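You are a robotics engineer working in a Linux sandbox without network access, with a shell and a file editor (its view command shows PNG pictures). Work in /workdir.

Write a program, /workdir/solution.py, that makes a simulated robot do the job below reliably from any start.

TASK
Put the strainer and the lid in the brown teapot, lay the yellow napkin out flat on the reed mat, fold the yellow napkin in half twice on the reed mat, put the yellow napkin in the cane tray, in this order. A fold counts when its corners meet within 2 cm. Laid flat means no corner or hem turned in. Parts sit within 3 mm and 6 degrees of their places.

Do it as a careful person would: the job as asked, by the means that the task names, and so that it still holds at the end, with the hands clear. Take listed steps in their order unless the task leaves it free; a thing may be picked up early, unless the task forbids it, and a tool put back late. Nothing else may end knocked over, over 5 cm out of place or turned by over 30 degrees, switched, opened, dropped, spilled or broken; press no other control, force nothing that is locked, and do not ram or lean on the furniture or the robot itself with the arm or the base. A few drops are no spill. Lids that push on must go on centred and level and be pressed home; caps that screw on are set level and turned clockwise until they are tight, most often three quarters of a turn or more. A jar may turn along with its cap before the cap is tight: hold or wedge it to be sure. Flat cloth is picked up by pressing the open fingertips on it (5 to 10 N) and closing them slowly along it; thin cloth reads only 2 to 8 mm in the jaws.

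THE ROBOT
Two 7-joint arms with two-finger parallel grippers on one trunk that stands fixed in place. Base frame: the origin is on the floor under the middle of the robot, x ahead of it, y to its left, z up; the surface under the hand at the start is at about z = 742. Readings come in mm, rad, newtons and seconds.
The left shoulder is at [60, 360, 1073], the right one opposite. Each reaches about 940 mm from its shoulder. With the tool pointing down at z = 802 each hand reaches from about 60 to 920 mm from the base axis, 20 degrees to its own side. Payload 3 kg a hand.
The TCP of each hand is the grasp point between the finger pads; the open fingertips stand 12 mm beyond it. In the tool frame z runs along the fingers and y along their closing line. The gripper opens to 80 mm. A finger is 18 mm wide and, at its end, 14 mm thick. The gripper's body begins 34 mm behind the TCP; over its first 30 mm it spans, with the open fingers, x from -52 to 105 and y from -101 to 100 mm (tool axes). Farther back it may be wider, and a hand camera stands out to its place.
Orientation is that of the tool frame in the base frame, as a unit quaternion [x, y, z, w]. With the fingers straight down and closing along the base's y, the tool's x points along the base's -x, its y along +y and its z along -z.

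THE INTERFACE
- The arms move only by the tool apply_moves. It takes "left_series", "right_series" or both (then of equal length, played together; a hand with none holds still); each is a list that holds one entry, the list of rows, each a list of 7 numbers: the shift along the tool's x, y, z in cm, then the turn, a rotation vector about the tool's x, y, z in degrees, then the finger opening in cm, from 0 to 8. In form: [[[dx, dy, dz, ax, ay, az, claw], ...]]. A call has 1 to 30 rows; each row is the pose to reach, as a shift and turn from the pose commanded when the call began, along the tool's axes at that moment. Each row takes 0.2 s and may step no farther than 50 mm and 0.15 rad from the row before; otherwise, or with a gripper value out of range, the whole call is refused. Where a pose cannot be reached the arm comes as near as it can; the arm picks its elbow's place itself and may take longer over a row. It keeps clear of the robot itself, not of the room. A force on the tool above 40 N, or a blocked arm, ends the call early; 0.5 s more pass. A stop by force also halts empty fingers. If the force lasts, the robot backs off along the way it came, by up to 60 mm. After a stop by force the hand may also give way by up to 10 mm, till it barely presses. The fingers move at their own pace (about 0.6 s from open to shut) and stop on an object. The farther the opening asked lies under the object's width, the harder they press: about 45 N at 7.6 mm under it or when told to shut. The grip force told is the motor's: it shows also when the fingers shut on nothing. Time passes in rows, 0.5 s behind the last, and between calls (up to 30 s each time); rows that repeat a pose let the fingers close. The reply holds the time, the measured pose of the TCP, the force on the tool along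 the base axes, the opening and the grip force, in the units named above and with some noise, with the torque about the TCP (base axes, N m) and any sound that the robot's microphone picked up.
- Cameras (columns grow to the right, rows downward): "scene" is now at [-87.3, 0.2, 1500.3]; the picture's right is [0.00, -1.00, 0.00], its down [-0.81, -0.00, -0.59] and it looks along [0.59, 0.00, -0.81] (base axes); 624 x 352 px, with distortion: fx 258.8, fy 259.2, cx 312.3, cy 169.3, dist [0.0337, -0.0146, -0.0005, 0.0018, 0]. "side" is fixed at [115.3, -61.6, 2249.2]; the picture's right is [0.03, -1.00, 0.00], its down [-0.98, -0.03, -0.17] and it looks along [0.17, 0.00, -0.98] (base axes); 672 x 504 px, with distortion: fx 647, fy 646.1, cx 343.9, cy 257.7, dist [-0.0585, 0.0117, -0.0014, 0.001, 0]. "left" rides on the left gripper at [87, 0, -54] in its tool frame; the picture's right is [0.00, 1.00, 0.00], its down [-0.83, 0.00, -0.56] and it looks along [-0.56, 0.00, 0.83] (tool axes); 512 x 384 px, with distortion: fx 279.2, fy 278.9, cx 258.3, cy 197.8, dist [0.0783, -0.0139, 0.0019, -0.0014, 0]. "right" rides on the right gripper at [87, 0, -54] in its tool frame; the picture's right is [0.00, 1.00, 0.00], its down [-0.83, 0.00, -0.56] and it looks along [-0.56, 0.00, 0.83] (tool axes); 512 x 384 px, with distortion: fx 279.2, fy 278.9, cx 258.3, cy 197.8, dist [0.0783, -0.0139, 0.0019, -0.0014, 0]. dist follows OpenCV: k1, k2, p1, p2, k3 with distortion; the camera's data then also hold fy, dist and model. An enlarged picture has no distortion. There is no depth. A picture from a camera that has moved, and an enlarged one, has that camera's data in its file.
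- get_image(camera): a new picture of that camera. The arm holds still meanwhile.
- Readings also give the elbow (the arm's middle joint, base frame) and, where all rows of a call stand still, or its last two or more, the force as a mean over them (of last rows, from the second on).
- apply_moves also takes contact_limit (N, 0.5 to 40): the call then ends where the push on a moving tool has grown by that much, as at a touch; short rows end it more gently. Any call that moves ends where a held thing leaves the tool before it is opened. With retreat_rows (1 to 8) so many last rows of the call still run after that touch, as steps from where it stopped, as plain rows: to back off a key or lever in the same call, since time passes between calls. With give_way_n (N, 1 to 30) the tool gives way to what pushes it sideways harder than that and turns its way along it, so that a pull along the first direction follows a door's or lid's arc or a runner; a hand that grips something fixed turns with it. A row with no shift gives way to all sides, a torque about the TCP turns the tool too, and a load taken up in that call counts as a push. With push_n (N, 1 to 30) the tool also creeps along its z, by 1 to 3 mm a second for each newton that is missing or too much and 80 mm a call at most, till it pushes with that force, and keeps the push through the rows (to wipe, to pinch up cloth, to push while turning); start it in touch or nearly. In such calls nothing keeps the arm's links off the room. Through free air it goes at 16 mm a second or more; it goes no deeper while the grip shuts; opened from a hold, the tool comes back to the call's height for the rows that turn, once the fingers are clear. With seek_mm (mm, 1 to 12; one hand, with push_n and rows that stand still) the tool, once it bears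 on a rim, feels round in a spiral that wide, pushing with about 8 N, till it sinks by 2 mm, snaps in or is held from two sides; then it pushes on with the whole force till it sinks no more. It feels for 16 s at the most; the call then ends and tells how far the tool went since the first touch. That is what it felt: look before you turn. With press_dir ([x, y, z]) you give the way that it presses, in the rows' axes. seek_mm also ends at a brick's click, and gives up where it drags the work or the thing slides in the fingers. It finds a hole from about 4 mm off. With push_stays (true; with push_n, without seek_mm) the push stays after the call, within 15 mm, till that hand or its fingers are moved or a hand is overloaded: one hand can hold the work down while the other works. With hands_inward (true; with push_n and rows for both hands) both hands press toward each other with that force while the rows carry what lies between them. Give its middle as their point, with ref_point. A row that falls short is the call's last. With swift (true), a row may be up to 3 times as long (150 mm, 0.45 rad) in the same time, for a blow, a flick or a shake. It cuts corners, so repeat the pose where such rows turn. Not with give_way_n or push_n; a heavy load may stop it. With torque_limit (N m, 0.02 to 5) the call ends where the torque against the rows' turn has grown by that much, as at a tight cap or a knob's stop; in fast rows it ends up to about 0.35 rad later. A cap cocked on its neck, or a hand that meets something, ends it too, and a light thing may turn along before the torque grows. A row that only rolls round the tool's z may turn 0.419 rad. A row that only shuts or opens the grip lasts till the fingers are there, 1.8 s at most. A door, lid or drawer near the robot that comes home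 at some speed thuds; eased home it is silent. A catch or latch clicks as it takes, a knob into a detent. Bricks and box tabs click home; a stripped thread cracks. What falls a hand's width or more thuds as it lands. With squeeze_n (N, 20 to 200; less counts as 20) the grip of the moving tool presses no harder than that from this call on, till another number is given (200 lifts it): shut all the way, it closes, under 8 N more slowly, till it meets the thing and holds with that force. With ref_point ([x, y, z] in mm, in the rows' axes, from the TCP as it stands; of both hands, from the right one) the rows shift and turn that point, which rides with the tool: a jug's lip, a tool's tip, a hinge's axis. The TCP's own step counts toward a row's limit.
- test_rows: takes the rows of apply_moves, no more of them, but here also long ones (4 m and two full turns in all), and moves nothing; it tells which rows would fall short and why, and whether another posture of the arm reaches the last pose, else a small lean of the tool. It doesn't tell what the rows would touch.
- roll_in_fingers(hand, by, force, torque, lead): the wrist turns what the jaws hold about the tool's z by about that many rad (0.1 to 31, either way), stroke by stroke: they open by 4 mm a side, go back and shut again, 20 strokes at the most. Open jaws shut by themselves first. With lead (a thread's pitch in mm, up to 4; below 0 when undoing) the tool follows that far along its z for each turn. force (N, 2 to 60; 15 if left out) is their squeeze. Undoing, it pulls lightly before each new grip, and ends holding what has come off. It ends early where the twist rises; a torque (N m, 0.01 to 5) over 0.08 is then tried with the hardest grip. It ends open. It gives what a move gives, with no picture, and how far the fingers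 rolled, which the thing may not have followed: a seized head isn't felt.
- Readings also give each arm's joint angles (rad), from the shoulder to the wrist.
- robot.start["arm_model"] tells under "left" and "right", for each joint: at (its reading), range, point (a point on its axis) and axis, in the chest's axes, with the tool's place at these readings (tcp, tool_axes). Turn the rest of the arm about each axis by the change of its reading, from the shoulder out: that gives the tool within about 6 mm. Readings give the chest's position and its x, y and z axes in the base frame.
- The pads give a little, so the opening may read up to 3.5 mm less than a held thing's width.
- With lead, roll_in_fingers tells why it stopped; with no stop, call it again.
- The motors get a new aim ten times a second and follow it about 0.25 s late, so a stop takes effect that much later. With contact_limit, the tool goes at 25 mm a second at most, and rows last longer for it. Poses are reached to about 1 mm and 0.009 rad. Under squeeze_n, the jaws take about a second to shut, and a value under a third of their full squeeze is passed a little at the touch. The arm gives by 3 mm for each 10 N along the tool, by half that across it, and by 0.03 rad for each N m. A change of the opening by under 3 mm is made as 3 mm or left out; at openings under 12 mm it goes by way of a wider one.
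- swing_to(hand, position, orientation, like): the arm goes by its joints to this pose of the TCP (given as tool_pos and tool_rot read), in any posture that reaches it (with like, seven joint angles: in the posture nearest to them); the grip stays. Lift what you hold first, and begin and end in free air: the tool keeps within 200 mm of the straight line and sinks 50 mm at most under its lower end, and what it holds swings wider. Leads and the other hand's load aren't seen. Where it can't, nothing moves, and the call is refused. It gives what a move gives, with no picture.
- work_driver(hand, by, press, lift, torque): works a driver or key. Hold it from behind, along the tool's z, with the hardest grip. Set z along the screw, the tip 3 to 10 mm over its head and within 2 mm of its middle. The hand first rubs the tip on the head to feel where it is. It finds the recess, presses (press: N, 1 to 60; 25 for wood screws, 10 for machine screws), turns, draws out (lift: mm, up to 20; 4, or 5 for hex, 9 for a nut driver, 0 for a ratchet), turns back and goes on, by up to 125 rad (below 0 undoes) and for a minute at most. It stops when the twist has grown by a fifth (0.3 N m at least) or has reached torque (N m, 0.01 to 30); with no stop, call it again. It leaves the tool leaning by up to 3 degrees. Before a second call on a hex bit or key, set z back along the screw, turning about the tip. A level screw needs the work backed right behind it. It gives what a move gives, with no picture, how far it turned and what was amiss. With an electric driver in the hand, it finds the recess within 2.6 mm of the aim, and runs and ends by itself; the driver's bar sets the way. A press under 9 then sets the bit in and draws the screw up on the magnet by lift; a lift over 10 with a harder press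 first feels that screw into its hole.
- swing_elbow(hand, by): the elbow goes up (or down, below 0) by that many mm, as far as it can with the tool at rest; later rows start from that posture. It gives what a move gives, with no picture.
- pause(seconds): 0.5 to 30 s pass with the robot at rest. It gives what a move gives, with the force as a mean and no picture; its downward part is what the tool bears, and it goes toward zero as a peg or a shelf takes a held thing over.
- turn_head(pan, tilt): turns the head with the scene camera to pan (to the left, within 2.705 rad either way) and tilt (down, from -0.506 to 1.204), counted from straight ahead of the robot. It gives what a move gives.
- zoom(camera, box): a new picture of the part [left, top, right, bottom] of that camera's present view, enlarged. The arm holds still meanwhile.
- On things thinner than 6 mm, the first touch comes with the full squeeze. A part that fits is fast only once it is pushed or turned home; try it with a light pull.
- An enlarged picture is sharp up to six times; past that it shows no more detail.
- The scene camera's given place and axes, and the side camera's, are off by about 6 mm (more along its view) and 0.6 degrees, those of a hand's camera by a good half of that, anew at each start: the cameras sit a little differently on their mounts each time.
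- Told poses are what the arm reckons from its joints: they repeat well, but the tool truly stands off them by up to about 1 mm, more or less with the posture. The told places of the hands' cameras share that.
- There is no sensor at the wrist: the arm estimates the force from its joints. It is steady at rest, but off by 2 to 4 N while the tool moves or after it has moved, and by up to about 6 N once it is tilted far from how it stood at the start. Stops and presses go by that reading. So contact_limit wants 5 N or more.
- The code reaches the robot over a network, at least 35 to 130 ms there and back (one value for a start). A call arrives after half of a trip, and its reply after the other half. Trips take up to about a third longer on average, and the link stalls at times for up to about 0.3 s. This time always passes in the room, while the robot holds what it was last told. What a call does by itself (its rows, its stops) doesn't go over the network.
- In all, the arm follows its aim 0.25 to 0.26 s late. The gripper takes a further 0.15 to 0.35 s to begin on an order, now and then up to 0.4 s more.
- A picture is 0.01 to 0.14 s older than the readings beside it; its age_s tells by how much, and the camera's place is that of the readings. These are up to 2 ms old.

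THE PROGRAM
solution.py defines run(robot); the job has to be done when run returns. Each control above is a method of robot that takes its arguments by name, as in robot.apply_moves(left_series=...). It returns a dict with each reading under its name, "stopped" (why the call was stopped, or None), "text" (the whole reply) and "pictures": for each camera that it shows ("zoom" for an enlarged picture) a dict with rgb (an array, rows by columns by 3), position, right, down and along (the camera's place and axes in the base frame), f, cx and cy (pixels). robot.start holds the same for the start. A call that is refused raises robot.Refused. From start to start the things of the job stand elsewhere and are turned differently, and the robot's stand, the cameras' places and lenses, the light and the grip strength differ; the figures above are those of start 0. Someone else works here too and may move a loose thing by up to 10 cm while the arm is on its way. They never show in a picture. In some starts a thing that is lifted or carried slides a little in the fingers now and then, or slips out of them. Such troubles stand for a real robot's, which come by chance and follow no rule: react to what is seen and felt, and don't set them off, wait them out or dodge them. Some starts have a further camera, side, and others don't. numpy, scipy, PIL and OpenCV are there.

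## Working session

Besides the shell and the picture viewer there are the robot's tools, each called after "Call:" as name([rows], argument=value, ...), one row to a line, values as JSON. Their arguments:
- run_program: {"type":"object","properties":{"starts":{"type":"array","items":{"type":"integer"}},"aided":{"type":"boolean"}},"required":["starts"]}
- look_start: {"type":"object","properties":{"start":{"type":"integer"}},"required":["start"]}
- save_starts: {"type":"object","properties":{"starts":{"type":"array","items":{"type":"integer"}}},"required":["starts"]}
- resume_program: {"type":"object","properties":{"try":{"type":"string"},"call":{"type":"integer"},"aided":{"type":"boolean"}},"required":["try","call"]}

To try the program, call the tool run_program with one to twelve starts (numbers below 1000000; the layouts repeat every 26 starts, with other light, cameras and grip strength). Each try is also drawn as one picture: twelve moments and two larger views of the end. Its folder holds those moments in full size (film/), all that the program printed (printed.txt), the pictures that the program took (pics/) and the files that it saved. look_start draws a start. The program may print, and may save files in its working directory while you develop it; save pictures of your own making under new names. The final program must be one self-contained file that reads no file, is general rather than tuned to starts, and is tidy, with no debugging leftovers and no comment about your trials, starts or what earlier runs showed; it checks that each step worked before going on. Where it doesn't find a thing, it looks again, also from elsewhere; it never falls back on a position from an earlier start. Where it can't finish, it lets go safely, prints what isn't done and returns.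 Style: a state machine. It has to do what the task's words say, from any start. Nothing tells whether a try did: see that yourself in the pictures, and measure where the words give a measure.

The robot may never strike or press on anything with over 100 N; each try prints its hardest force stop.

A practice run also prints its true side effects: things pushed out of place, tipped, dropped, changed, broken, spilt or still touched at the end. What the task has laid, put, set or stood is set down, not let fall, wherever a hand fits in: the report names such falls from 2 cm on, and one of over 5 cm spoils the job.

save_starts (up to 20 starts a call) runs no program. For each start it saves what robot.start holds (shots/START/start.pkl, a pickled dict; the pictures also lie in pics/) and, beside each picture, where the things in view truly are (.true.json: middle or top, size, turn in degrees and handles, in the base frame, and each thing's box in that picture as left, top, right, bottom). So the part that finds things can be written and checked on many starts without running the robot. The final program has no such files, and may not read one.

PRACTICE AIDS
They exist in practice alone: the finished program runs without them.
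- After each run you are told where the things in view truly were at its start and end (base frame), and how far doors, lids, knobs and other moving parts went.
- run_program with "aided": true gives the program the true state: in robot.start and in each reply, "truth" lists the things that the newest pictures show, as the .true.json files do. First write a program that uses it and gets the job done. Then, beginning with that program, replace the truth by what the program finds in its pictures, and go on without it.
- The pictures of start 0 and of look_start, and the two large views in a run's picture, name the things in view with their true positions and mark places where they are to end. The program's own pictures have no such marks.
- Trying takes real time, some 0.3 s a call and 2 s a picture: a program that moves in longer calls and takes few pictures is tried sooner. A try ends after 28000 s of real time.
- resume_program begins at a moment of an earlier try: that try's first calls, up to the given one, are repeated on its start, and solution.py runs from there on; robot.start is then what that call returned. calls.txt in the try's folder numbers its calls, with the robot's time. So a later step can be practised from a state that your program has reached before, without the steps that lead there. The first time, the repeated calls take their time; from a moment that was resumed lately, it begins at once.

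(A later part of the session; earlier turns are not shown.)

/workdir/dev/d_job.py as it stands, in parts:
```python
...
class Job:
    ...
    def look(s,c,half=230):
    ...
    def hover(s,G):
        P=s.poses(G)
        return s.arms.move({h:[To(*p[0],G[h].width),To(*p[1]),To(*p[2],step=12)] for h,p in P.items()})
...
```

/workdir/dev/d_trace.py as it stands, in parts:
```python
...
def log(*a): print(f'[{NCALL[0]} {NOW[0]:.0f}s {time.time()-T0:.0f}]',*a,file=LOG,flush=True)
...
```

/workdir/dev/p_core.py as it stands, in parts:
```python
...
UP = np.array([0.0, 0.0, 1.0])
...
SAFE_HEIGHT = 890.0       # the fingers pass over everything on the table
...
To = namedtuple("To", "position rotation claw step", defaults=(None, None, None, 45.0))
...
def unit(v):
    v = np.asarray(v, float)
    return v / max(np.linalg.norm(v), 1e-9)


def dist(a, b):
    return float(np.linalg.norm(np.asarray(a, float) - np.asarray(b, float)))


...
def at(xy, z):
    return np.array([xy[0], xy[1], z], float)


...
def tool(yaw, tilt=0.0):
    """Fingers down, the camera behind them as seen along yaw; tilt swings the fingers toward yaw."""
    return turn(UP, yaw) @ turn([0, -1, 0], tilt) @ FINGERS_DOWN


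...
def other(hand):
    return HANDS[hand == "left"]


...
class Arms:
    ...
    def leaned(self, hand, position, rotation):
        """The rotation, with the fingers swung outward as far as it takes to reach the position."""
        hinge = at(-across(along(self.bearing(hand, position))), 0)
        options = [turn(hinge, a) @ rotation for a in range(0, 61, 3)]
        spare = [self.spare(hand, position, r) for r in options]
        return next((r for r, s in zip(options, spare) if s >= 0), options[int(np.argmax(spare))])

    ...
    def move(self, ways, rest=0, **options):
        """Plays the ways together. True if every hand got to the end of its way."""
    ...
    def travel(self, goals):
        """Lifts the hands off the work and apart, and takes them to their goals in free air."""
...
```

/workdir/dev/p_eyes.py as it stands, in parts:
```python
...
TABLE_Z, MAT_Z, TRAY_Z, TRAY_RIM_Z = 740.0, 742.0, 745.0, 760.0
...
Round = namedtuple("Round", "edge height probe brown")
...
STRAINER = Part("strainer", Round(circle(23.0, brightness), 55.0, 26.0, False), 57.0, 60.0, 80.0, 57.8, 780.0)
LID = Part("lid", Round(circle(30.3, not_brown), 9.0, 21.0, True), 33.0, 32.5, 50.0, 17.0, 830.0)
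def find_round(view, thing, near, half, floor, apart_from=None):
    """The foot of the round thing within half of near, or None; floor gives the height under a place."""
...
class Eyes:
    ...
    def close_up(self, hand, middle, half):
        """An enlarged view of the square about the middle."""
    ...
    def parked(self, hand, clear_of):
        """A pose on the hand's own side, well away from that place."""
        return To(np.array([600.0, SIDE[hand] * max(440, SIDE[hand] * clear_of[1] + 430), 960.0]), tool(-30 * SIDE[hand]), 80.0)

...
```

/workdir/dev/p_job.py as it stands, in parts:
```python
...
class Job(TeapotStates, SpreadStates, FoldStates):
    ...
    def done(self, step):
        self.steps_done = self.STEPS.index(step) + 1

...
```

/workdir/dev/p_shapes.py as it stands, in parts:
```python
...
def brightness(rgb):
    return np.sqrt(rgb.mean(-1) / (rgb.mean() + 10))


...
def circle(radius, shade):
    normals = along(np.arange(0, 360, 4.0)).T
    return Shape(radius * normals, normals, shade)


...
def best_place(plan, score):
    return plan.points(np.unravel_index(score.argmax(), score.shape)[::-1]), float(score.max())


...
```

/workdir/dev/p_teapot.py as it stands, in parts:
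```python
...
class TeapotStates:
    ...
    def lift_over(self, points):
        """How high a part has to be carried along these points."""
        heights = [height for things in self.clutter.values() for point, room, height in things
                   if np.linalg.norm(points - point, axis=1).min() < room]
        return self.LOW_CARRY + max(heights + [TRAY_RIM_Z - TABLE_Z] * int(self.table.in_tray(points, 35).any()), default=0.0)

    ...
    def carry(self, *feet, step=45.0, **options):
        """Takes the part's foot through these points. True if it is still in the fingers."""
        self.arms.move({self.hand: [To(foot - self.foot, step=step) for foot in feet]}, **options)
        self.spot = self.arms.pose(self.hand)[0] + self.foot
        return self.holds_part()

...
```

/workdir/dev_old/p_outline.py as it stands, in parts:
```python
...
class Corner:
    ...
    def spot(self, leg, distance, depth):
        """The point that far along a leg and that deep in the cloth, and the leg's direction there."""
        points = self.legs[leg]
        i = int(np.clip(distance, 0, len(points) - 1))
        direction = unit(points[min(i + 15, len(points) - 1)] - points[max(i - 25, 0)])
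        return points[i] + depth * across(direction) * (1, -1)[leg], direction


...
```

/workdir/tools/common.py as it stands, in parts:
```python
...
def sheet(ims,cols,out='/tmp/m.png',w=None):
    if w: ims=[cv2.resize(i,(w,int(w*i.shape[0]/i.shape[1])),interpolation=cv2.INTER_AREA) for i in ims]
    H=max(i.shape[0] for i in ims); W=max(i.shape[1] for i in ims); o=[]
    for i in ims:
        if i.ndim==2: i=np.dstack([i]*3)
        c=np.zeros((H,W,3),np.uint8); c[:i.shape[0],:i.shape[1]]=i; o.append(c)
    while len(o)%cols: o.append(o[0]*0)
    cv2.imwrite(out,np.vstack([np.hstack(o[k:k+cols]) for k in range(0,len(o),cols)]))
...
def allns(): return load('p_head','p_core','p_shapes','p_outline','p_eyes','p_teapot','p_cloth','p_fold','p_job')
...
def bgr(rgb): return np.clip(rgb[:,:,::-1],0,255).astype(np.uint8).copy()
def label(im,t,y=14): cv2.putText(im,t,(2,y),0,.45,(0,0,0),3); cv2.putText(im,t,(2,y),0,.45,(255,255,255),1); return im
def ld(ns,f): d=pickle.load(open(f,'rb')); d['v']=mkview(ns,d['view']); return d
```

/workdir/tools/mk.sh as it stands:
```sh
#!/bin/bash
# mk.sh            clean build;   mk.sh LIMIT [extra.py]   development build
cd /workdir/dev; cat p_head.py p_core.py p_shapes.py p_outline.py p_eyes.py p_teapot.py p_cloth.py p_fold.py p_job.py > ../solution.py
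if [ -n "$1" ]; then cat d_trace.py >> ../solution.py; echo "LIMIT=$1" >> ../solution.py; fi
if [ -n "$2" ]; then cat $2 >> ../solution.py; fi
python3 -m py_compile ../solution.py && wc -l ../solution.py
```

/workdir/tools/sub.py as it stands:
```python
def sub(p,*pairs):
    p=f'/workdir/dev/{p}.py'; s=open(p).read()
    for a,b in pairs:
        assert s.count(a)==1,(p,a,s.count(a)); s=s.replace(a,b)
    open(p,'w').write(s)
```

View /tmp/m.png

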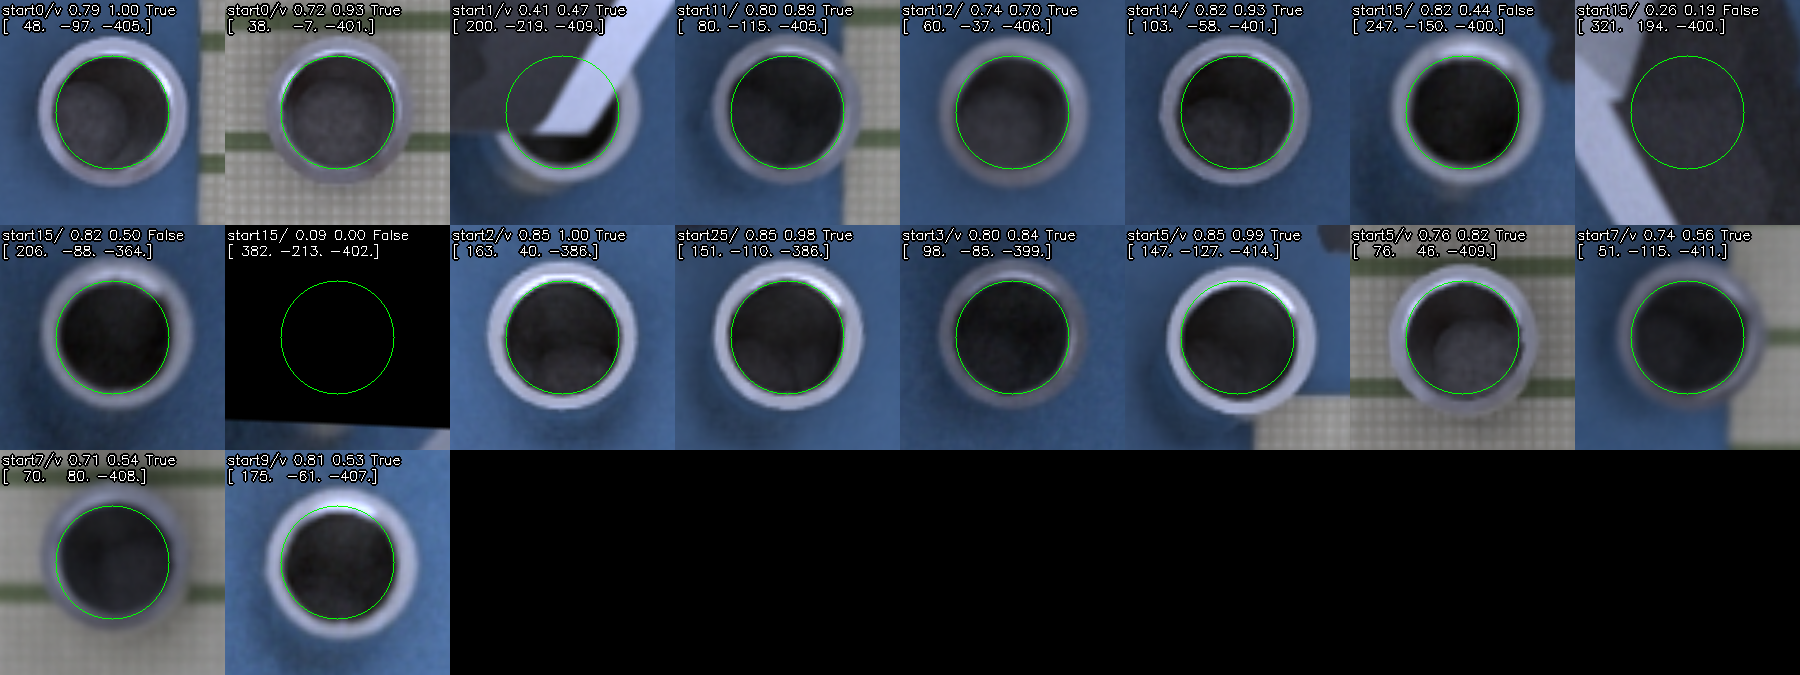

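```bash
cd /workdir; python3 - <<'E'
import sys; sys.path.insert(0,'tools')
from sub import sub
sub('p_shapes',('''def not_brown(rgb):''','''def darkness(rgb):
    return -3 * brightness(rgb)


def not_brown(rgb):'''))
sub('p_eyes',("floor, apart_from=None):","floor, apart_from=None, least=0.45):"),
('''        spot, share = best_place(plan, score)
        if share < 0.2:
            break
''','''        spot, matched = best_place(plan, score)
'''),("middle, share = fit_circle","middle, fitted = fit_circle"),
("if share > 0.42 and (np.percentile(not_brown(view.rgb[uv[:, 1], uv[:, 0]]), 30) < -0.2) == thing.brown:",
 "brown = np.percentile(not_brown(view.rgb[uv[:, 1], uv[:, 0]]), 30) < -0.2\n        if (matched + fitted) / 2 > least and brown == thing.brown:"),
("MOUTH = Round(circle(26.2, brightness), 77.0, 30.0, True)\n","MOUTH = Round(circle(26.2, brightness), 77.0, 30.0, True)\nSEATED_LID = Round(circle(30.3, darkness), 9.0, 21.0, True)\n"),
("57.0, 60.0, 80.0, 57.8","57.0, 53.0, 80.0, 57.8"),("33.0, 32.5, 50.0","33.0, 30.5, 50.0"),
("unit([-0.41, 0.0, 0.91])","unit([-0.46, 0.0, 0.89])"),("tool(yaw, -24)","tool(yaw, -27)"),
("(((0, -350), 0), ((70, -380), 90), ((-70, -480), 0))","(((0, -350), 90), ((-30, -350), 0), ((-70, -480), 0))"),
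("((80, 370), (0, 0), (0, -350), (250, 300), (-100, 430), (250, -100))","((70, 340), (0, 0), (0, -350), (250, 300), (-100, 430), (250, -100))"))
sub('p_teapot',('''        above = To(at(hover, max(hover[2], SAFE_HEIGHT)), rotation, part.claw)
        arms.travel({hand: above, other(hand): self.eyes.parked(other(hand), self.spot)})
        arms.move({hand: [To(hover)]}, rest=1)
''','''        above = at(hover, max(hover[2], SAFE_HEIGHT))
        arms.travel({hand: To(above, arms.leaned(hand, above, rotation), part.claw),
                     other(hand): self.eyes.parked(other(hand), self.spot)})
        arms.move({hand: [To(hover, rotation)]}, rest=1)
'''),("still = self.see_part(hand, 45)","still = self.see_part(hand, 45, least=0.26)"),
('''    def see_part(self, hand, half):
        view = self.eyes.close_up(hand, self.spot + self.part.look.height * UP, half)
        return find_round(view, self.part.look, self.spot, half, self.table.floor)
''','''    def on_pot(self, spot):
        return dist(spot[:2], self.table.pot) < 30

    def see_part(self, hand, half, **options):
        view = self.eyes.close_up(hand, self.spot + self.part.look.height * UP, half)
        if self.on_pot(self.spot):
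            return find_round(view, SEATED_LID, self.spot, half, lambda _: self.spot[2], **options)
        return find_round(view, self.part.look, self.spot, half, self.table.floor, self.table.pot, **options)
'''),
("low = TABLE_Z + self.lift_over(np.linspace(start[:2], gate, 25))","low = max(TABLE_Z + self.lift_over(np.linspace(start[:2], gate, 25)), start[2] + self.LOW_CARRY)"),
("for nudge in (0.0, 3.5, -3.5):","for _ in range(2):"),
('''            table.pot, aim = pot, pot + (0, nudge)
            if not self.carry(at(aim, over - 3), step=20):''','''            table.pot = pot
            if not self.carry(at(pot, over - 3), step=20):'''),
("(12 if part is STRAINER else 3.5)","(20 if part is STRAINER else 4.5)"),
("return self.put_part_back if self.carry(at(gate, over)) else","return self.put_part_back if self.carry(at(table.pot + (0, 210), over)) else"),
('''        if self.part is LID and ring is None:
            self.done("put the lid on the teapot")
            return self.spread
        return self.find_part
''','''        lid = find_round(view, SEATED_LID, table.pot, 40, lambda _: LID.seat) if self.part is LID and ring is None else None
        if lid is None:
            return self.find_part
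        if dist(lid[:2], table.pot) > 2.6:
            self.spot = lid
            return self.pick_part
        self.done("put the lid on the teapot")
        return self.spread
'''))
sub('d_trace',("lambda s,r,*a: log('   see'","lambda s,r,*a,**k: log('   see'"))
E
tools/mk.sh 620
```

```text
1520 ../solution.py
```

Call:
run_program(starts=[0,1,2,3,4,5,7,9,11,14,19,25], aided=true)

```text
start 0: the program ran to its end; ended at 151 s after 117 calls; force stops 0; side effects: none; picture: runs/018_start0/film.png
truly, at the start (base frame, mm): teapot strainer middle [595.0, 253.0, 768.0], turned -26.0 degrees; brown teapot lid middle [694.0, 322.0, 756.0], turned -24.0 degrees; yellow napkin middle [403.0, 375.0, 759.0], its own corners [[319.0, 367.0, 741.0], [335.0, 291.0, 741.0], [491.0, 331.0, 741.0], [369.0, 393.0, 760.0]], 21% lying open; reed mat top [465.0, -20.0, 742.0], turned 0.0 degrees; tea tray top [447.0, -370.0, 745.0], turned -90.0 degrees; brown teapot middle [570.0, -370.0, 785.0], turned -90.0 degrees; cane tray middle [447.0, -370.0, 751.0], turned -90.0 degrees
truly, at the end (base frame, mm): teapot strainer middle [571.0, -372.0, 808.0], turned -27.0 degrees; brown teapot lid middle [644.0, 174.0, 758.0], turned 2.0 degrees; yellow napkin middle [403.0, 375.0, 759.0], its own corners [[319.0, 367.0, 741.0], [335.0, 291.0, 741.0], [491.0, 331.0, 741.0], [369.0, 393.0, 760.0]], 21% lying open; reed mat top [465.0, -20.0, 742.0], turned 0.0 degrees; tea tray top [447.0, -370.0, 745.0], turned -90.0 degrees; brown teapot middle [570.0, -370.0, 785.0], turned -90.0 degrees; cane tray middle [447.0, -370.0, 751.0], turned -90.0 degrees
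Stuck finding the lid did not work
steps 1 t 150.8

start 1: the program ran to its end; ended at 369 s after 187 calls; force stops 0; side effects: none; picture: runs/018_start1/film.png
truly, at the start (base frame, mm): teapot strainer middle [743.0, 131.0, 768.0], turned 114.0 degrees; brown teapot lid middle [642.0, 342.0, 756.0], turned 41.0 degrees; yellow napkin middle [364.0, 312.0, 758.0], its own corners [[295.0, 344.0, 741.0], [331.0, 262.0, 741.0], [465.0, 257.0, 747.0], [418.0, 421.0, 742.0]], 27% lying open; reed mat top [465.0, -20.0, 742.0], turned 0.0 degrees; tea tray top [447.0, -370.0, 745.0], turned -90.0 degrees; brown teapot middle [570.0, -370.0, 785.0], turned -90.0 degrees; cane tray middle [447.0, -370.0, 751.0], turned -90.0 degrees
truly, at the end (base frame, mm): teapot strainer middle [569.0, -373.0, 808.0], turned 114.0 degrees; brown teapot lid middle [568.0, -373.0, 846.0], turned 41.0 degrees; yellow napkin middle [503.0, 14.0, 745.0], its own corners [[345.0, -12.0, 745.0], [343.0, -21.0, 749.0], [584.0, 151.0, 743.0], [589.0, 154.0, 746.0]], 49% lying open; reed mat top [465.0, -20.0, 742.0], turned 0.0 degrees; tea tray top [447.0, -370.0, 745.0], turned -90.0 degrees; brown teapot middle [570.0, -370.0, 785.0], turned -90.0 degrees; cane tray middle [447.0, -370.0, 751.0], turned -90.0 degrees
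Stuck folding the napkin did not work
steps 3 t 369.1

start 2: the program ran to its end; ended at 629 s after 320 calls; force stops 10, the hardest at 40 N; side effects: none; picture: runs/018_start2/film.png
truly, at the start (base frame, mm): teapot strainer middle [825.0, 313.0, 768.0], turned -67.0 degrees; brown teapot lid middle [873.0, 181.0, 756.0], turned 48.0 degrees; yellow napkin middle [636.0, 244.0, 759.0], its own corners [[555.0, 237.0, 741.0], [596.0, 149.0, 741.0], [758.0, 221.0, 741.0], [583.0, 259.0, 760.0]], 23% lying open; reed mat top [715.0, -120.0, 742.0], turned 0.0 degrees; tea tray top [697.0, -470.0, 745.0], turned -90.0 degrees; small oil dish middle [762.0, 950.0, 751.0], turned -90.0 degrees
truly, at the end (base frame, mm): teapot strainer middle [819.0, -474.0, 808.0], turned -67.0 degrees; brown teapot lid middle [819.0, -475.0, 846.0], turned 48.0 degrees; yellow napkin middle [667.0, -54.0, 745.0], its own corners [[507.0, -79.0, 744.0], [744.0, 74.0, 746.0], [740.0, 88.0, 744.0], [515.0, -94.0, 747.0]], 50% lying open; reed mat top [715.0, -120.0, 742.0], turned 0.0 degrees; tea tray top [697.0, -470.0, 745.0], turned -90.0 degrees; cane tray middle [697.0, -470.0, 751.0], turned -90.0 degrees; brown teapot middle [820.0, -471.0, 785.0], turned -90.0 degrees
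steps 3 t 629.4

start 3: the program ran to its end; ended at 128 s after 86 calls; force stops 0; side effects: none; picture: runs/018_start3/film.png
truly, at the start (base frame, mm): teapot strainer middle [745.0, 172.0, 768.0], turned 36.0 degrees; brown teapot lid middle [713.0, 301.0, 756.0], turned 14.0 degrees; yellow napkin middle [530.0, 237.0, 762.0], its own corners [[446.0, 222.0, 744.0], [519.0, 162.0, 741.0], [651.0, 236.0, 741.0], [490.0, 254.0, 777.0]], 23% lying open; reed mat top [615.0, -120.0, 742.0], turned 0.0 degrees; tea tray top [597.0, -470.0, 745.0], turned -90.0 degrees; brown teapot middle [720.0, -470.0, 785.0], turned -90.0 degrees; cane tray middle [597.0, -470.0, 751.0], turned -90.0 degrees
truly, at the end (base frame, mm): teapot strainer middle [720.0, -474.0, 808.0], turned 35.0 degrees; brown teapot lid middle [720.0, -473.0, 846.0], turned 13.0 degrees; yellow napkin middle [530.0, 237.0, 762.0], its own corners [[446.0, 222.0, 744.0], [519.0, 162.0, 741.0], [651.0, 236.0, 741.0], [490.0, 254.0, 777.0]], 23% lying open; reed mat top [615.0, -120.0, 742.0], turned 0.0 degrees; tea tray top [597.0, -470.0, 745.0], turned -90.0 degrees; brown teapot middle [720.0, -471.0, 785.0], turned -89.0 degrees; cane tray middle [597.0, -470.0, 751.0], turned -90.0 degrees
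Stuck the lid was not found standing on the table
steps 1 t 127.6

start 4: the program ran to its end; ended at 326 s after 207 calls; force stops 0; side effects: none; picture: runs/018_start4/film.png
truly, at the start (base frame, mm): teapot strainer middle [833.0, 142.0, 768.0], turned -125.0 degrees; brown teapot lid middle [658.0, 359.0, 756.0], turned 4.0 degrees; yellow napkin middle [462.0, 347.0, 756.0], its own corners [[361.0, 366.0, 741.0], [413.0, 297.0, 741.0], [560.0, 298.0, 741.0], [485.0, 425.0, 747.0]], 27% lying open; reed mat top [515.0, -20.0, 742.0], turned 0.0 degrees; tea tray top [497.0, -370.0, 745.0], turned -90.0 degrees
truly, at the end (base frame, mm): teapot strainer middle [620.0, -372.0, 808.0], turned -125.0 degrees; brown teapot lid middle [620.0, -372.0, 846.0], turned 4.0 degrees; yellow napkin middle [606.0, -25.0, 744.0], its own corners [[503.0, -201.0, 743.0], [770.0, -135.0, 741.0], [711.0, 146.0, 752.0], [434.0, 77.0, 747.0]], 94% lying open; reed mat top [515.0, -20.0, 742.0], turned 0.0 degrees; tea tray top [497.0, -370.0, 745.0], turned -90.0 degrees; brown teapot middle [620.0, -370.0, 785.0], turned -90.0 degrees; cane tray middle [497.0, -370.0, 751.0], turned -90.0 degrees
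Stuck smoothing the napkin did not work
steps 2 t 326.0

start 5: the program ran to its end; ended at 569 s after 288 calls; force stops 0; side effects: none; picture: runs/018_start5/film.png
truly, at the start (base frame, mm): teapot strainer middle [739.0, 324.0, 768.0], turned 4.0 degrees; brown teapot lid middle [672.0, 449.0, 756.0], turned 21.0 degrees; yellow napkin middle [452.0, 451.0, 761.0], its own corners [[372.0, 447.0, 749.0], [439.0, 372.0, 741.0], [556.0, 428.0, 741.0], [403.0, 488.0, 764.0]], 21% lying open; reed mat top [515.0, 80.0, 742.0], turned 0.0 degrees; tea tray top [497.0, -270.0, 745.0], turned -90.0 degrees; brown teapot middle [620.0, -270.0, 785.0], turned -90.0 degrees; cane tray middle [497.0, -270.0, 751.0], turned -90.0 degrees
truly, at the end (base frame, mm): teapot strainer middle [613.0, -277.0, 808.0], turned 8.0 degrees; brown teapot lid middle [612.0, -277.0, 846.0], turned 25.0 degrees; yellow napkin middle [551.0, 82.0, 744.0], its own corners [[683.0, 230.0, 744.0], [401.0, 223.0, 748.0], [414.0, -53.0, 743.0], [703.0, -57.0, 743.0]], 92% lying open; reed mat top [515.0, 80.0, 742.0], turned 0.0 degrees; tea tray top [491.0, -283.0, 745.0], turned -86.0 degrees; brown teapot middle [614.0, -275.0, 785.0], turned -86.0 degrees; cane tray middle [491.0, -283.0, 751.0], turned -86.0 degrees
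Stuck the arms cannot reach to fold the napkin
steps 3 t 568.8

start 7: the program ran to its end; ended at 349 s after 184 calls; force stops 0; side effects: none; picture: runs/018_start7/film.png
truly, at the start (base frame, mm): teapot strainer middle [672.0, 234.0, 768.0], turned -63.0 degrees; brown teapot lid middle [681.0, 424.0, 756.0], turned 13.0 degrees; yellow napkin middle [468.0, 339.0, 760.0], its own corners [[391.0, 335.0, 741.0], [465.0, 270.0, 741.0], [586.0, 335.0, 741.0], [418.0, 376.0, 759.0]], 22% lying open; reed mat top [565.0, -20.0, 742.0], turned 0.0 degrees; tea tray top [547.0, -370.0, 745.0], turned -90.0 degrees
truly, at the end (base frame, mm): teapot strainer middle [670.0, -374.0, 808.0], turned -67.0 degrees; brown teapot lid middle [669.0, -374.0, 846.0], turned 12.0 degrees; yellow napkin middle [603.0, 47.0, 745.0], its own corners [[690.0, 192.0, 744.0], [673.0, 186.0, 745.0], [447.0, 0.0, 743.0], [446.0, 27.0, 743.0]], 51% lying open; reed mat top [565.0, -20.0, 742.0], turned 0.0 degrees; tea tray top [547.0, -370.0, 745.0], turned -90.0 degrees; brown teapot middle [671.0, -372.0, 785.0], turned -92.0 degrees; cane tray middle [547.0, -370.0, 751.0], turned -90.0 degrees
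Stuck folding the napkin did not work
steps 3 t 349.1

start 9: the program ran to its end; ended at 477 s after 230 calls; force stops 0; side effects: none; picture: runs/018_start9/film.png
truly, at the start (base frame, mm): teapot strainer middle [791.0, 246.0, 768.0], turned -126.0 degrees; brown teapot lid middle [676.0, 387.0, 756.0], turned 84.0 degrees; yellow napkin middle [511.0, 308.0, 761.0], its own corners [[429.0, 308.0, 741.0], [483.0, 249.0, 741.0], [607.0, 260.0, 757.0], [477.0, 340.0, 777.0]], 23% lying open; reed mat top [565.0, -70.0, 742.0], turned 0.0 degrees; tea tray top [547.0, -420.0, 745.0], turned -90.0 degrees
truly, at the end (base frame, mm): teapot strainer middle [670.0, -423.0, 808.0], turned -125.0 degrees; brown teapot lid middle [669.0, -424.0, 846.0], turned 84.0 degrees; yellow napkin middle [560.0, -10.0, 746.0], its own corners [[406.0, -45.0, 743.0], [407.0, -45.0, 743.0], [627.0, 135.0, 743.0], [628.0, 126.0, 748.0]], 45% lying open; reed mat top [565.0, -70.0, 742.0], turned 0.0 degrees; tea tray top [547.0, -420.0, 745.0], turned -90.0 degrees; brown teapot middle [670.0, -420.0, 785.0], turned -90.0 degrees; cane tray middle [547.0, -420.0, 751.0], turned -90.0 degrees
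Stuck folding the napkin did not work
steps 3 t 477.3

start 11: the program ran to its end; ended at 495 s after 244 calls; force stops 0; side effects: none; picture: runs/018_start11/film.png
truly, at the start (base frame, mm): teapot strainer middle [730.0, 142.0, 768.0], turned -138.0 degrees; brown teapot lid middle [897.0, 165.0, 756.0], turned -134.0 degrees; yellow napkin middle [552.0, 264.0, 760.0], its own corners [[460.0, 298.0, 741.0], [471.0, 221.0, 741.0], [663.0, 229.0, 741.0], [519.0, 305.0, 763.0]], 23% lying open; reed mat top [615.0, -120.0, 742.0], turned 0.0 degrees; tea tray top [597.0, -470.0, 745.0], turned -90.0 degrees; cane tray middle [597.0, -470.0, 751.0], turned -90.0 degrees; brown teapot middle [720.0, -470.0, 785.0], turned -90.0 degrees
truly, at the end (base frame, mm): teapot strainer middle [719.0, -475.0, 808.0], turned -139.0 degrees; brown teapot lid middle [719.0, -475.0, 846.0], turned -134.0 degrees; yellow napkin middle [611.0, -104.0, 744.0], its own corners [[449.0, -74.0, 746.0], [456.0, -84.0, 746.0], [703.0, -222.0, 766.0], [687.0, -245.0, 743.0]], 51% lying open; reed mat top [615.0, -120.0, 742.0], turned 0.0 degrees; tea tray top [597.0, -470.0, 745.0], turned -90.0 degrees; cane tray middle [597.0, -470.0, 751.0], turned -90.0 degrees; brown teapot middle [719.0, -472.0, 785.0], turned -90.0 degrees
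Stuck folding the napkin did not work
steps 3 t 495.1

start 14: the program ran to its end; ended at 434 s after 203 calls; force stops 0; side effects: none; picture: runs/018_start14/film.png
truly, at the start (base frame, mm): teapot strainer middle [752.0, 294.0, 768.0], turned -12.0 degrees; brown teapot lid middle [891.0, 312.0, 756.0], turned -159.0 degrees; yellow napkin middle [546.0, 314.0, 760.0], its own corners [[459.0, 313.0, 741.0], [513.0, 248.0, 741.0], [636.0, 261.0, 748.0], [536.0, 359.0, 774.0]], 22% lying open; reed mat top [615.0, -20.0, 742.0], turned 0.0 degrees; tea tray top [597.0, -370.0, 745.0], turned -90.0 degrees; cane tray middle [597.0, -370.0, 751.0], turned -90.0 degrees; brown teapot middle [720.0, -370.0, 785.0], turned -90.0 degrees
truly, at the end (base frame, mm): teapot strainer middle [721.0, -373.0, 808.0], turned -12.0 degrees; brown teapot lid middle [721.0, -373.0, 846.0], turned -159.0 degrees; yellow napkin middle [564.0, -2.0, 745.0], its own corners [[408.0, 38.0, 743.0], [407.0, 28.0, 749.0], [631.0, -144.0, 755.0], [640.0, -145.0, 743.0]], 49% lying open; reed mat top [615.0, -20.0, 742.0], turned 0.0 degrees; tea tray top [597.0, -370.0, 745.0], turned -90.0 degrees; cane tray middle [597.0, -370.0, 751.0], turned -90.0 degrees; brown teapot middle [720.0, -371.0, 785.0], turned -90.0 degrees
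Stuck folding the napkin did not work
steps 3 t 434.3

start 19: the program ran to its end; ended at 127 s after 86 calls; force stops 0; side effects: none; picture: runs/018_start19/film.png
truly, at the start (base frame, mm): teapot strainer middle [642.0, 240.0, 768.0], turned 169.0 degrees; brown teapot lid middle [660.0, 365.0, 756.0], turned 9.0 degrees; yellow napkin middle [391.0, 274.0, 759.0], its own corners [[310.0, 309.0, 741.0], [348.0, 226.0, 741.0], [507.0, 197.0, 741.0], [362.0, 329.0, 777.0]], 27% lying open; reed mat top [465.0, -70.0, 742.0], turned 0.0 degrees; tea tray top [447.0, -420.0, 745.0], turned -90.0 degrees; brown teapot middle [570.0, -420.0, 785.0], turned -90.0 degrees
truly, at the end (base frame, mm): teapot strainer middle [572.0, -478.0, 808.0], turned 180.0 degrees; brown teapot lid middle [568.0, -424.0, 836.0], turned 23.0 degrees; yellow napkin middle [391.0, 274.0, 759.0], its own corners [[310.0, 309.0, 741.0], [348.0, 226.0, 741.0], [507.0, 197.0, 741.0], [362.0, 329.0, 777.0]], 27% lying open; reed mat top [465.0, -70.0, 742.0], turned 0.0 degrees; tea tray top [447.0, -420.0, 745.0], turned -90.0 degrees; brown teapot middle [572.0, -475.0, 785.0], turned -89.0 degrees; cane tray middle [447.0, -420.0, 751.0], turned -90.0 degrees
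Stuck the lid was not found standing on the table
steps 1 t 126.5

start 25: the program ran to its end; ended at 467 s after 235 calls; force stops 0; side effects: none; picture: runs/018_start25/film.png
truly, at the start (base frame, mm): teapot strainer middle [794.0, 28.0, 768.0], turned -100.0 degrees; brown teapot lid middle [895.0, 57.0, 756.0], turned 172.0 degrees; yellow napkin middle [602.0, 105.0, 759.0], its own corners [[505.0, 102.0, 741.0], [543.0, 33.0, 741.0], [682.0, 47.0, 742.0], [584.0, 124.0, 776.0]], 23% lying open; reed mat top [665.0, -270.0, 742.0], turned 0.0 degrees; tea tray top [647.0, -620.0, 745.0], turned -90.0 degrees; cane tray middle [647.0, -620.0, 751.0], turned -90.0 degrees
truly, at the end (base frame, mm): teapot strainer middle [769.0, -623.0, 808.0], turned -101.0 degrees; brown teapot lid middle [768.0, -623.0, 846.0], turned 172.0 degrees; yellow napkin middle [614.0, -216.0, 745.0], its own corners [[453.0, -183.0, 743.0], [461.0, -178.0, 749.0], [686.0, -359.0, 753.0], [688.0, -359.0, 743.0]], 50% lying open; reed mat top [665.0, -270.0, 742.0], turned 0.0 degrees; tea tray top [647.0, -620.0, 745.0], turned -90.0 degrees; cane tray middle [647.0, -620.0, 751.0], turned -90.0 degrees; brown teapot middle [770.0, -620.0, 785.0], turned -90.0 degrees; small oil dish middle [712.0, 800.0, 751.0], turned -90.0 degrees
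Stuck folding the napkin did not work
steps 3 t 466.9
```

```bash
cd /workdir; sed -n '/check_seat/,$p' runs/018_start0/log.txt | cut -c1-200 | head -40; echo; sed -n '/check_seat/,$p' runs/018_start3/log.txt | cut -c1-200 | tail -12; echo;  sed -n '/check_seat/,$p' runs/018_start19/log.txt | cut -c1-200 | tail -16
cat > /tmp/t11.py <<'E'
import sys,json; sys.path.insert(0,'/workdir/tools')
from common import *
ns=allns(); globals().update(ns)
ims=[]
fs=sorted(glob.glob('runs/018_start0/v*_find_part_*.pkl'))[-1:]+sorted(glob.glob('runs/018_start0/v*_pick_part_*.pkl'))[-1:]+sorted(glob.glob('runs/018_start3/v*_check_seat_*.pkl'))[-1:]+sorted(glob.glob('runs/018_start19/v*_seat_part_*.pkl'))[-1:]+sorted(glob.glob('runs/018_start19/v*_check_seat_*.pkl'))[-1:]
for f in fs:
    d=ld(ns,f); ims.append(label(bgr(d['v'].rgb),f[-28:]+str(d['v'].position.round())))
sheet(ims,3,w=560)
E
python3 /tmp/t11.py
```

```text
[39 56s 94] STATE check_seat ('rainer', [571.0, -372.0, 808.0], 0) ('ot lid', [694.0, 322.0, 756.0], 0) ('teapot', [570.0, -370.0, 785.0], 0)
[41 58s 99] STATE find_part
[43 62s 105] STATE pick_part
[46 65s 110]    see [694.7 322.6 740. ] [('ot lid', [694.0, 322.0, 756.0], 0)]
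[48 68s 113]    moved {'contact_limit': 7} L[693.2 322.2 771.7] F[ 0.6 -3.2 -1.4] o49.9
[49 68s 114]    see [694.4 322.8 741. ] [('ot lid', [694.0, 322.0, 756.0], 0)]
[50 71s 118] STATE set_part_on_mat
[52 74s 123]    STOP stopped in row 5 (left hand): the held thing left the tool; the commanded pose is now the  [0.0, 80.0]
[52 74s 123] STATE part_slipped ('rainer', [571.0, -372.0, 808.0], 0) ('ot lid', [644.0, 174.0, 758.0], 135) ('teapot', [570.0, -370.0, 785.0], 0)
[53 75s 125] STATE find_part
[57 80s 134] STATE pick_part
[60 83s 139]    see None [('ot lid', [644.0, 174.0, 758.0], 136)]
[60 83s 139] STATE find_part
[64 88s 148] STATE pick_part
[67 91s 154]    see None [('ot lid', [644.0, 174.0, 758.0], 136)]
[67 91s 154] STATE find_part
[71 96s 162] STATE pick_part
[74 99s 168]    see None [('ot lid', [644.0, 174.0, 758.0], 136)]
[74 99s 168] STATE find_part
[78 104s 175] STATE pick_part
[81 107s 180]    see None [('ot lid', [644.0, 174.0, 758.0], 136)]
[81 107s 180] STATE find_part
[85 112s 187] STATE pick_part
[88 116s 193]    see None [('ot lid', [644.0, 174.0, 758.0], 136)]
[88 116s 193] STATE find_part
[92 120s 199] STATE pick_part
[95 124s 204]    see None [('ot lid', [644.0, 174.0, 758.0], 136)]
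[95 124s 204] STATE find_part
[99 128s 211] STATE pick_part
[102 132s 217]    see None [('ot lid', [644.0, 174.0, 758.0], 136)]
[102 132s 217] STATE find_part
[106 136s 223] STATE pick_part
[109 140s 228]    see None [('ot lid', [644.0, 174.0, 758.0], 136)]
[109 140s 228] STATE find_part
[113 144s 235] STATE pick_part
[116 148s 240]    see None [('ot lid', [644.0, 174.0, 758.0], 136)]
[116 148s 240] STATE find_part
[116 148s 240] STUCK finding the lid did not work
[117 151s 243] END 1 open 0.21 near 138 all 176 [[319, 367, 741], [335, 291, 741], [491, 331, 741], [369, 393, 760]]

[54 80s 128] STATE pick_part
[57 84s 135]    see [616.6 -27.9 742. ] [('ot lid', [616.0, -30.0, 758.0], 0)]
[59 87s 138]    moved {'contact_limit': 7} R[613.8 -27.9 773.7] F[0.  0.2 0.3] o49.6
[60 87s 139]    see [616.  -26.9 742. ] [('ot lid', [616.0, -30.0, 758.0], 0)]
[61 90s 142] STATE seat_part
[65 95s 153]    pot [ 720.4 -472.4] [('rainer', [720.0, -474.0, 808.0], 0), ('ot lid', [720.0, -424.0, 863.0], 0), ('teapot', [720.0, -471.0, 785.0], 0)]
[68 99s 159]    STOP stopped in row 5 (right hand): the force on the tool changed by as much as was asked; the  [79.9, 17.0]
[68 99s 159]    moved {'contact_limit': 6} R[ 720.3 -471.3  861.6] F[-1.1 -1.5  0.8] o17.0
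[69 101s 161] STATE check_seat ('rainer', [720.0, -474.0, 808.0], 0) ('ot lid', [720.0, -473.0, 846.0], 0) ('teapot', [720.0, -471.0, 785.0], 0)
[71 103s 165] STATE find_part
[85 125s 191] STUCK the lid was not found standing on the table
[86 128s 193] END 1 open 0.23 near 151 all 205 [[446, 222, 744], [519, 162, 741], [651, 236, 741], [490, 254, 777]]

[49 70s 112]    see [660.6 364.5 740.6] [('ot lid', [660.0, 365.0, 756.0], 0)]
[50 72s 115] STATE set_part_on_mat
[53 77s 126]    STOP stopped in row 4 (left hand): the force on the tool changed by as much as was asked; the c [16.8, 80.0]
[53 77s 126]    moved {'contact_limit': 5} L[586.3 -10.  773.5] F[2.2 0.6 0.3] o16.8
[54 79s 129] STATE pick_part
[57 84s 136]    see [585.2 -10.6 742. ] [('ot lid', [586.0, -10.0, 758.0], 0)]
[59 87s 140]    moved {'contact_limit': 7} R[585.  -11.3 770.3] F[ 0.1  0.2 -1.3] o49.9
[60 87s 141]    see [585.  -11.6 742. ] [('ot lid', [586.0, -10.0, 758.0], 0)]
[61 89s 144] STATE seat_part
[65 93s 155]    pot [ 568.3 -424.2] [('rainer', [569.0, -423.0, 808.0], 0), ('ot lid', [567.0, -368.0, 853.0], 0), ('teapot', [570.0, -420.0, 785.0], 0)]
[68 97s 165]    STOP stopped in row 4 (right hand): the force on the tool changed by as much as was asked; the  [79.8, 16.8]
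[68 97s 165]    moved {'contact_limit': 6} R[ 568.5 -425.6  857.1] F[0.  0.8 0.7] o16.8
[69 99s 168] STATE check_seat ('rainer', [572.0, -478.0, 808.0], 0) ('ot lid', [568.0, -424.0, 836.0], 24) ('teapot', [572.0, -475.0, 785.0], 0)
[71 101s 172] STATE find_part
[85 124s 206] STUCK the lid was not found standing on the table
[86 126s 209] END 1 open 0.27 near 162 all 227 [[310, 309, 741], [348, 226, 741], [507, 197, 741], [362, 329, 777]]
```

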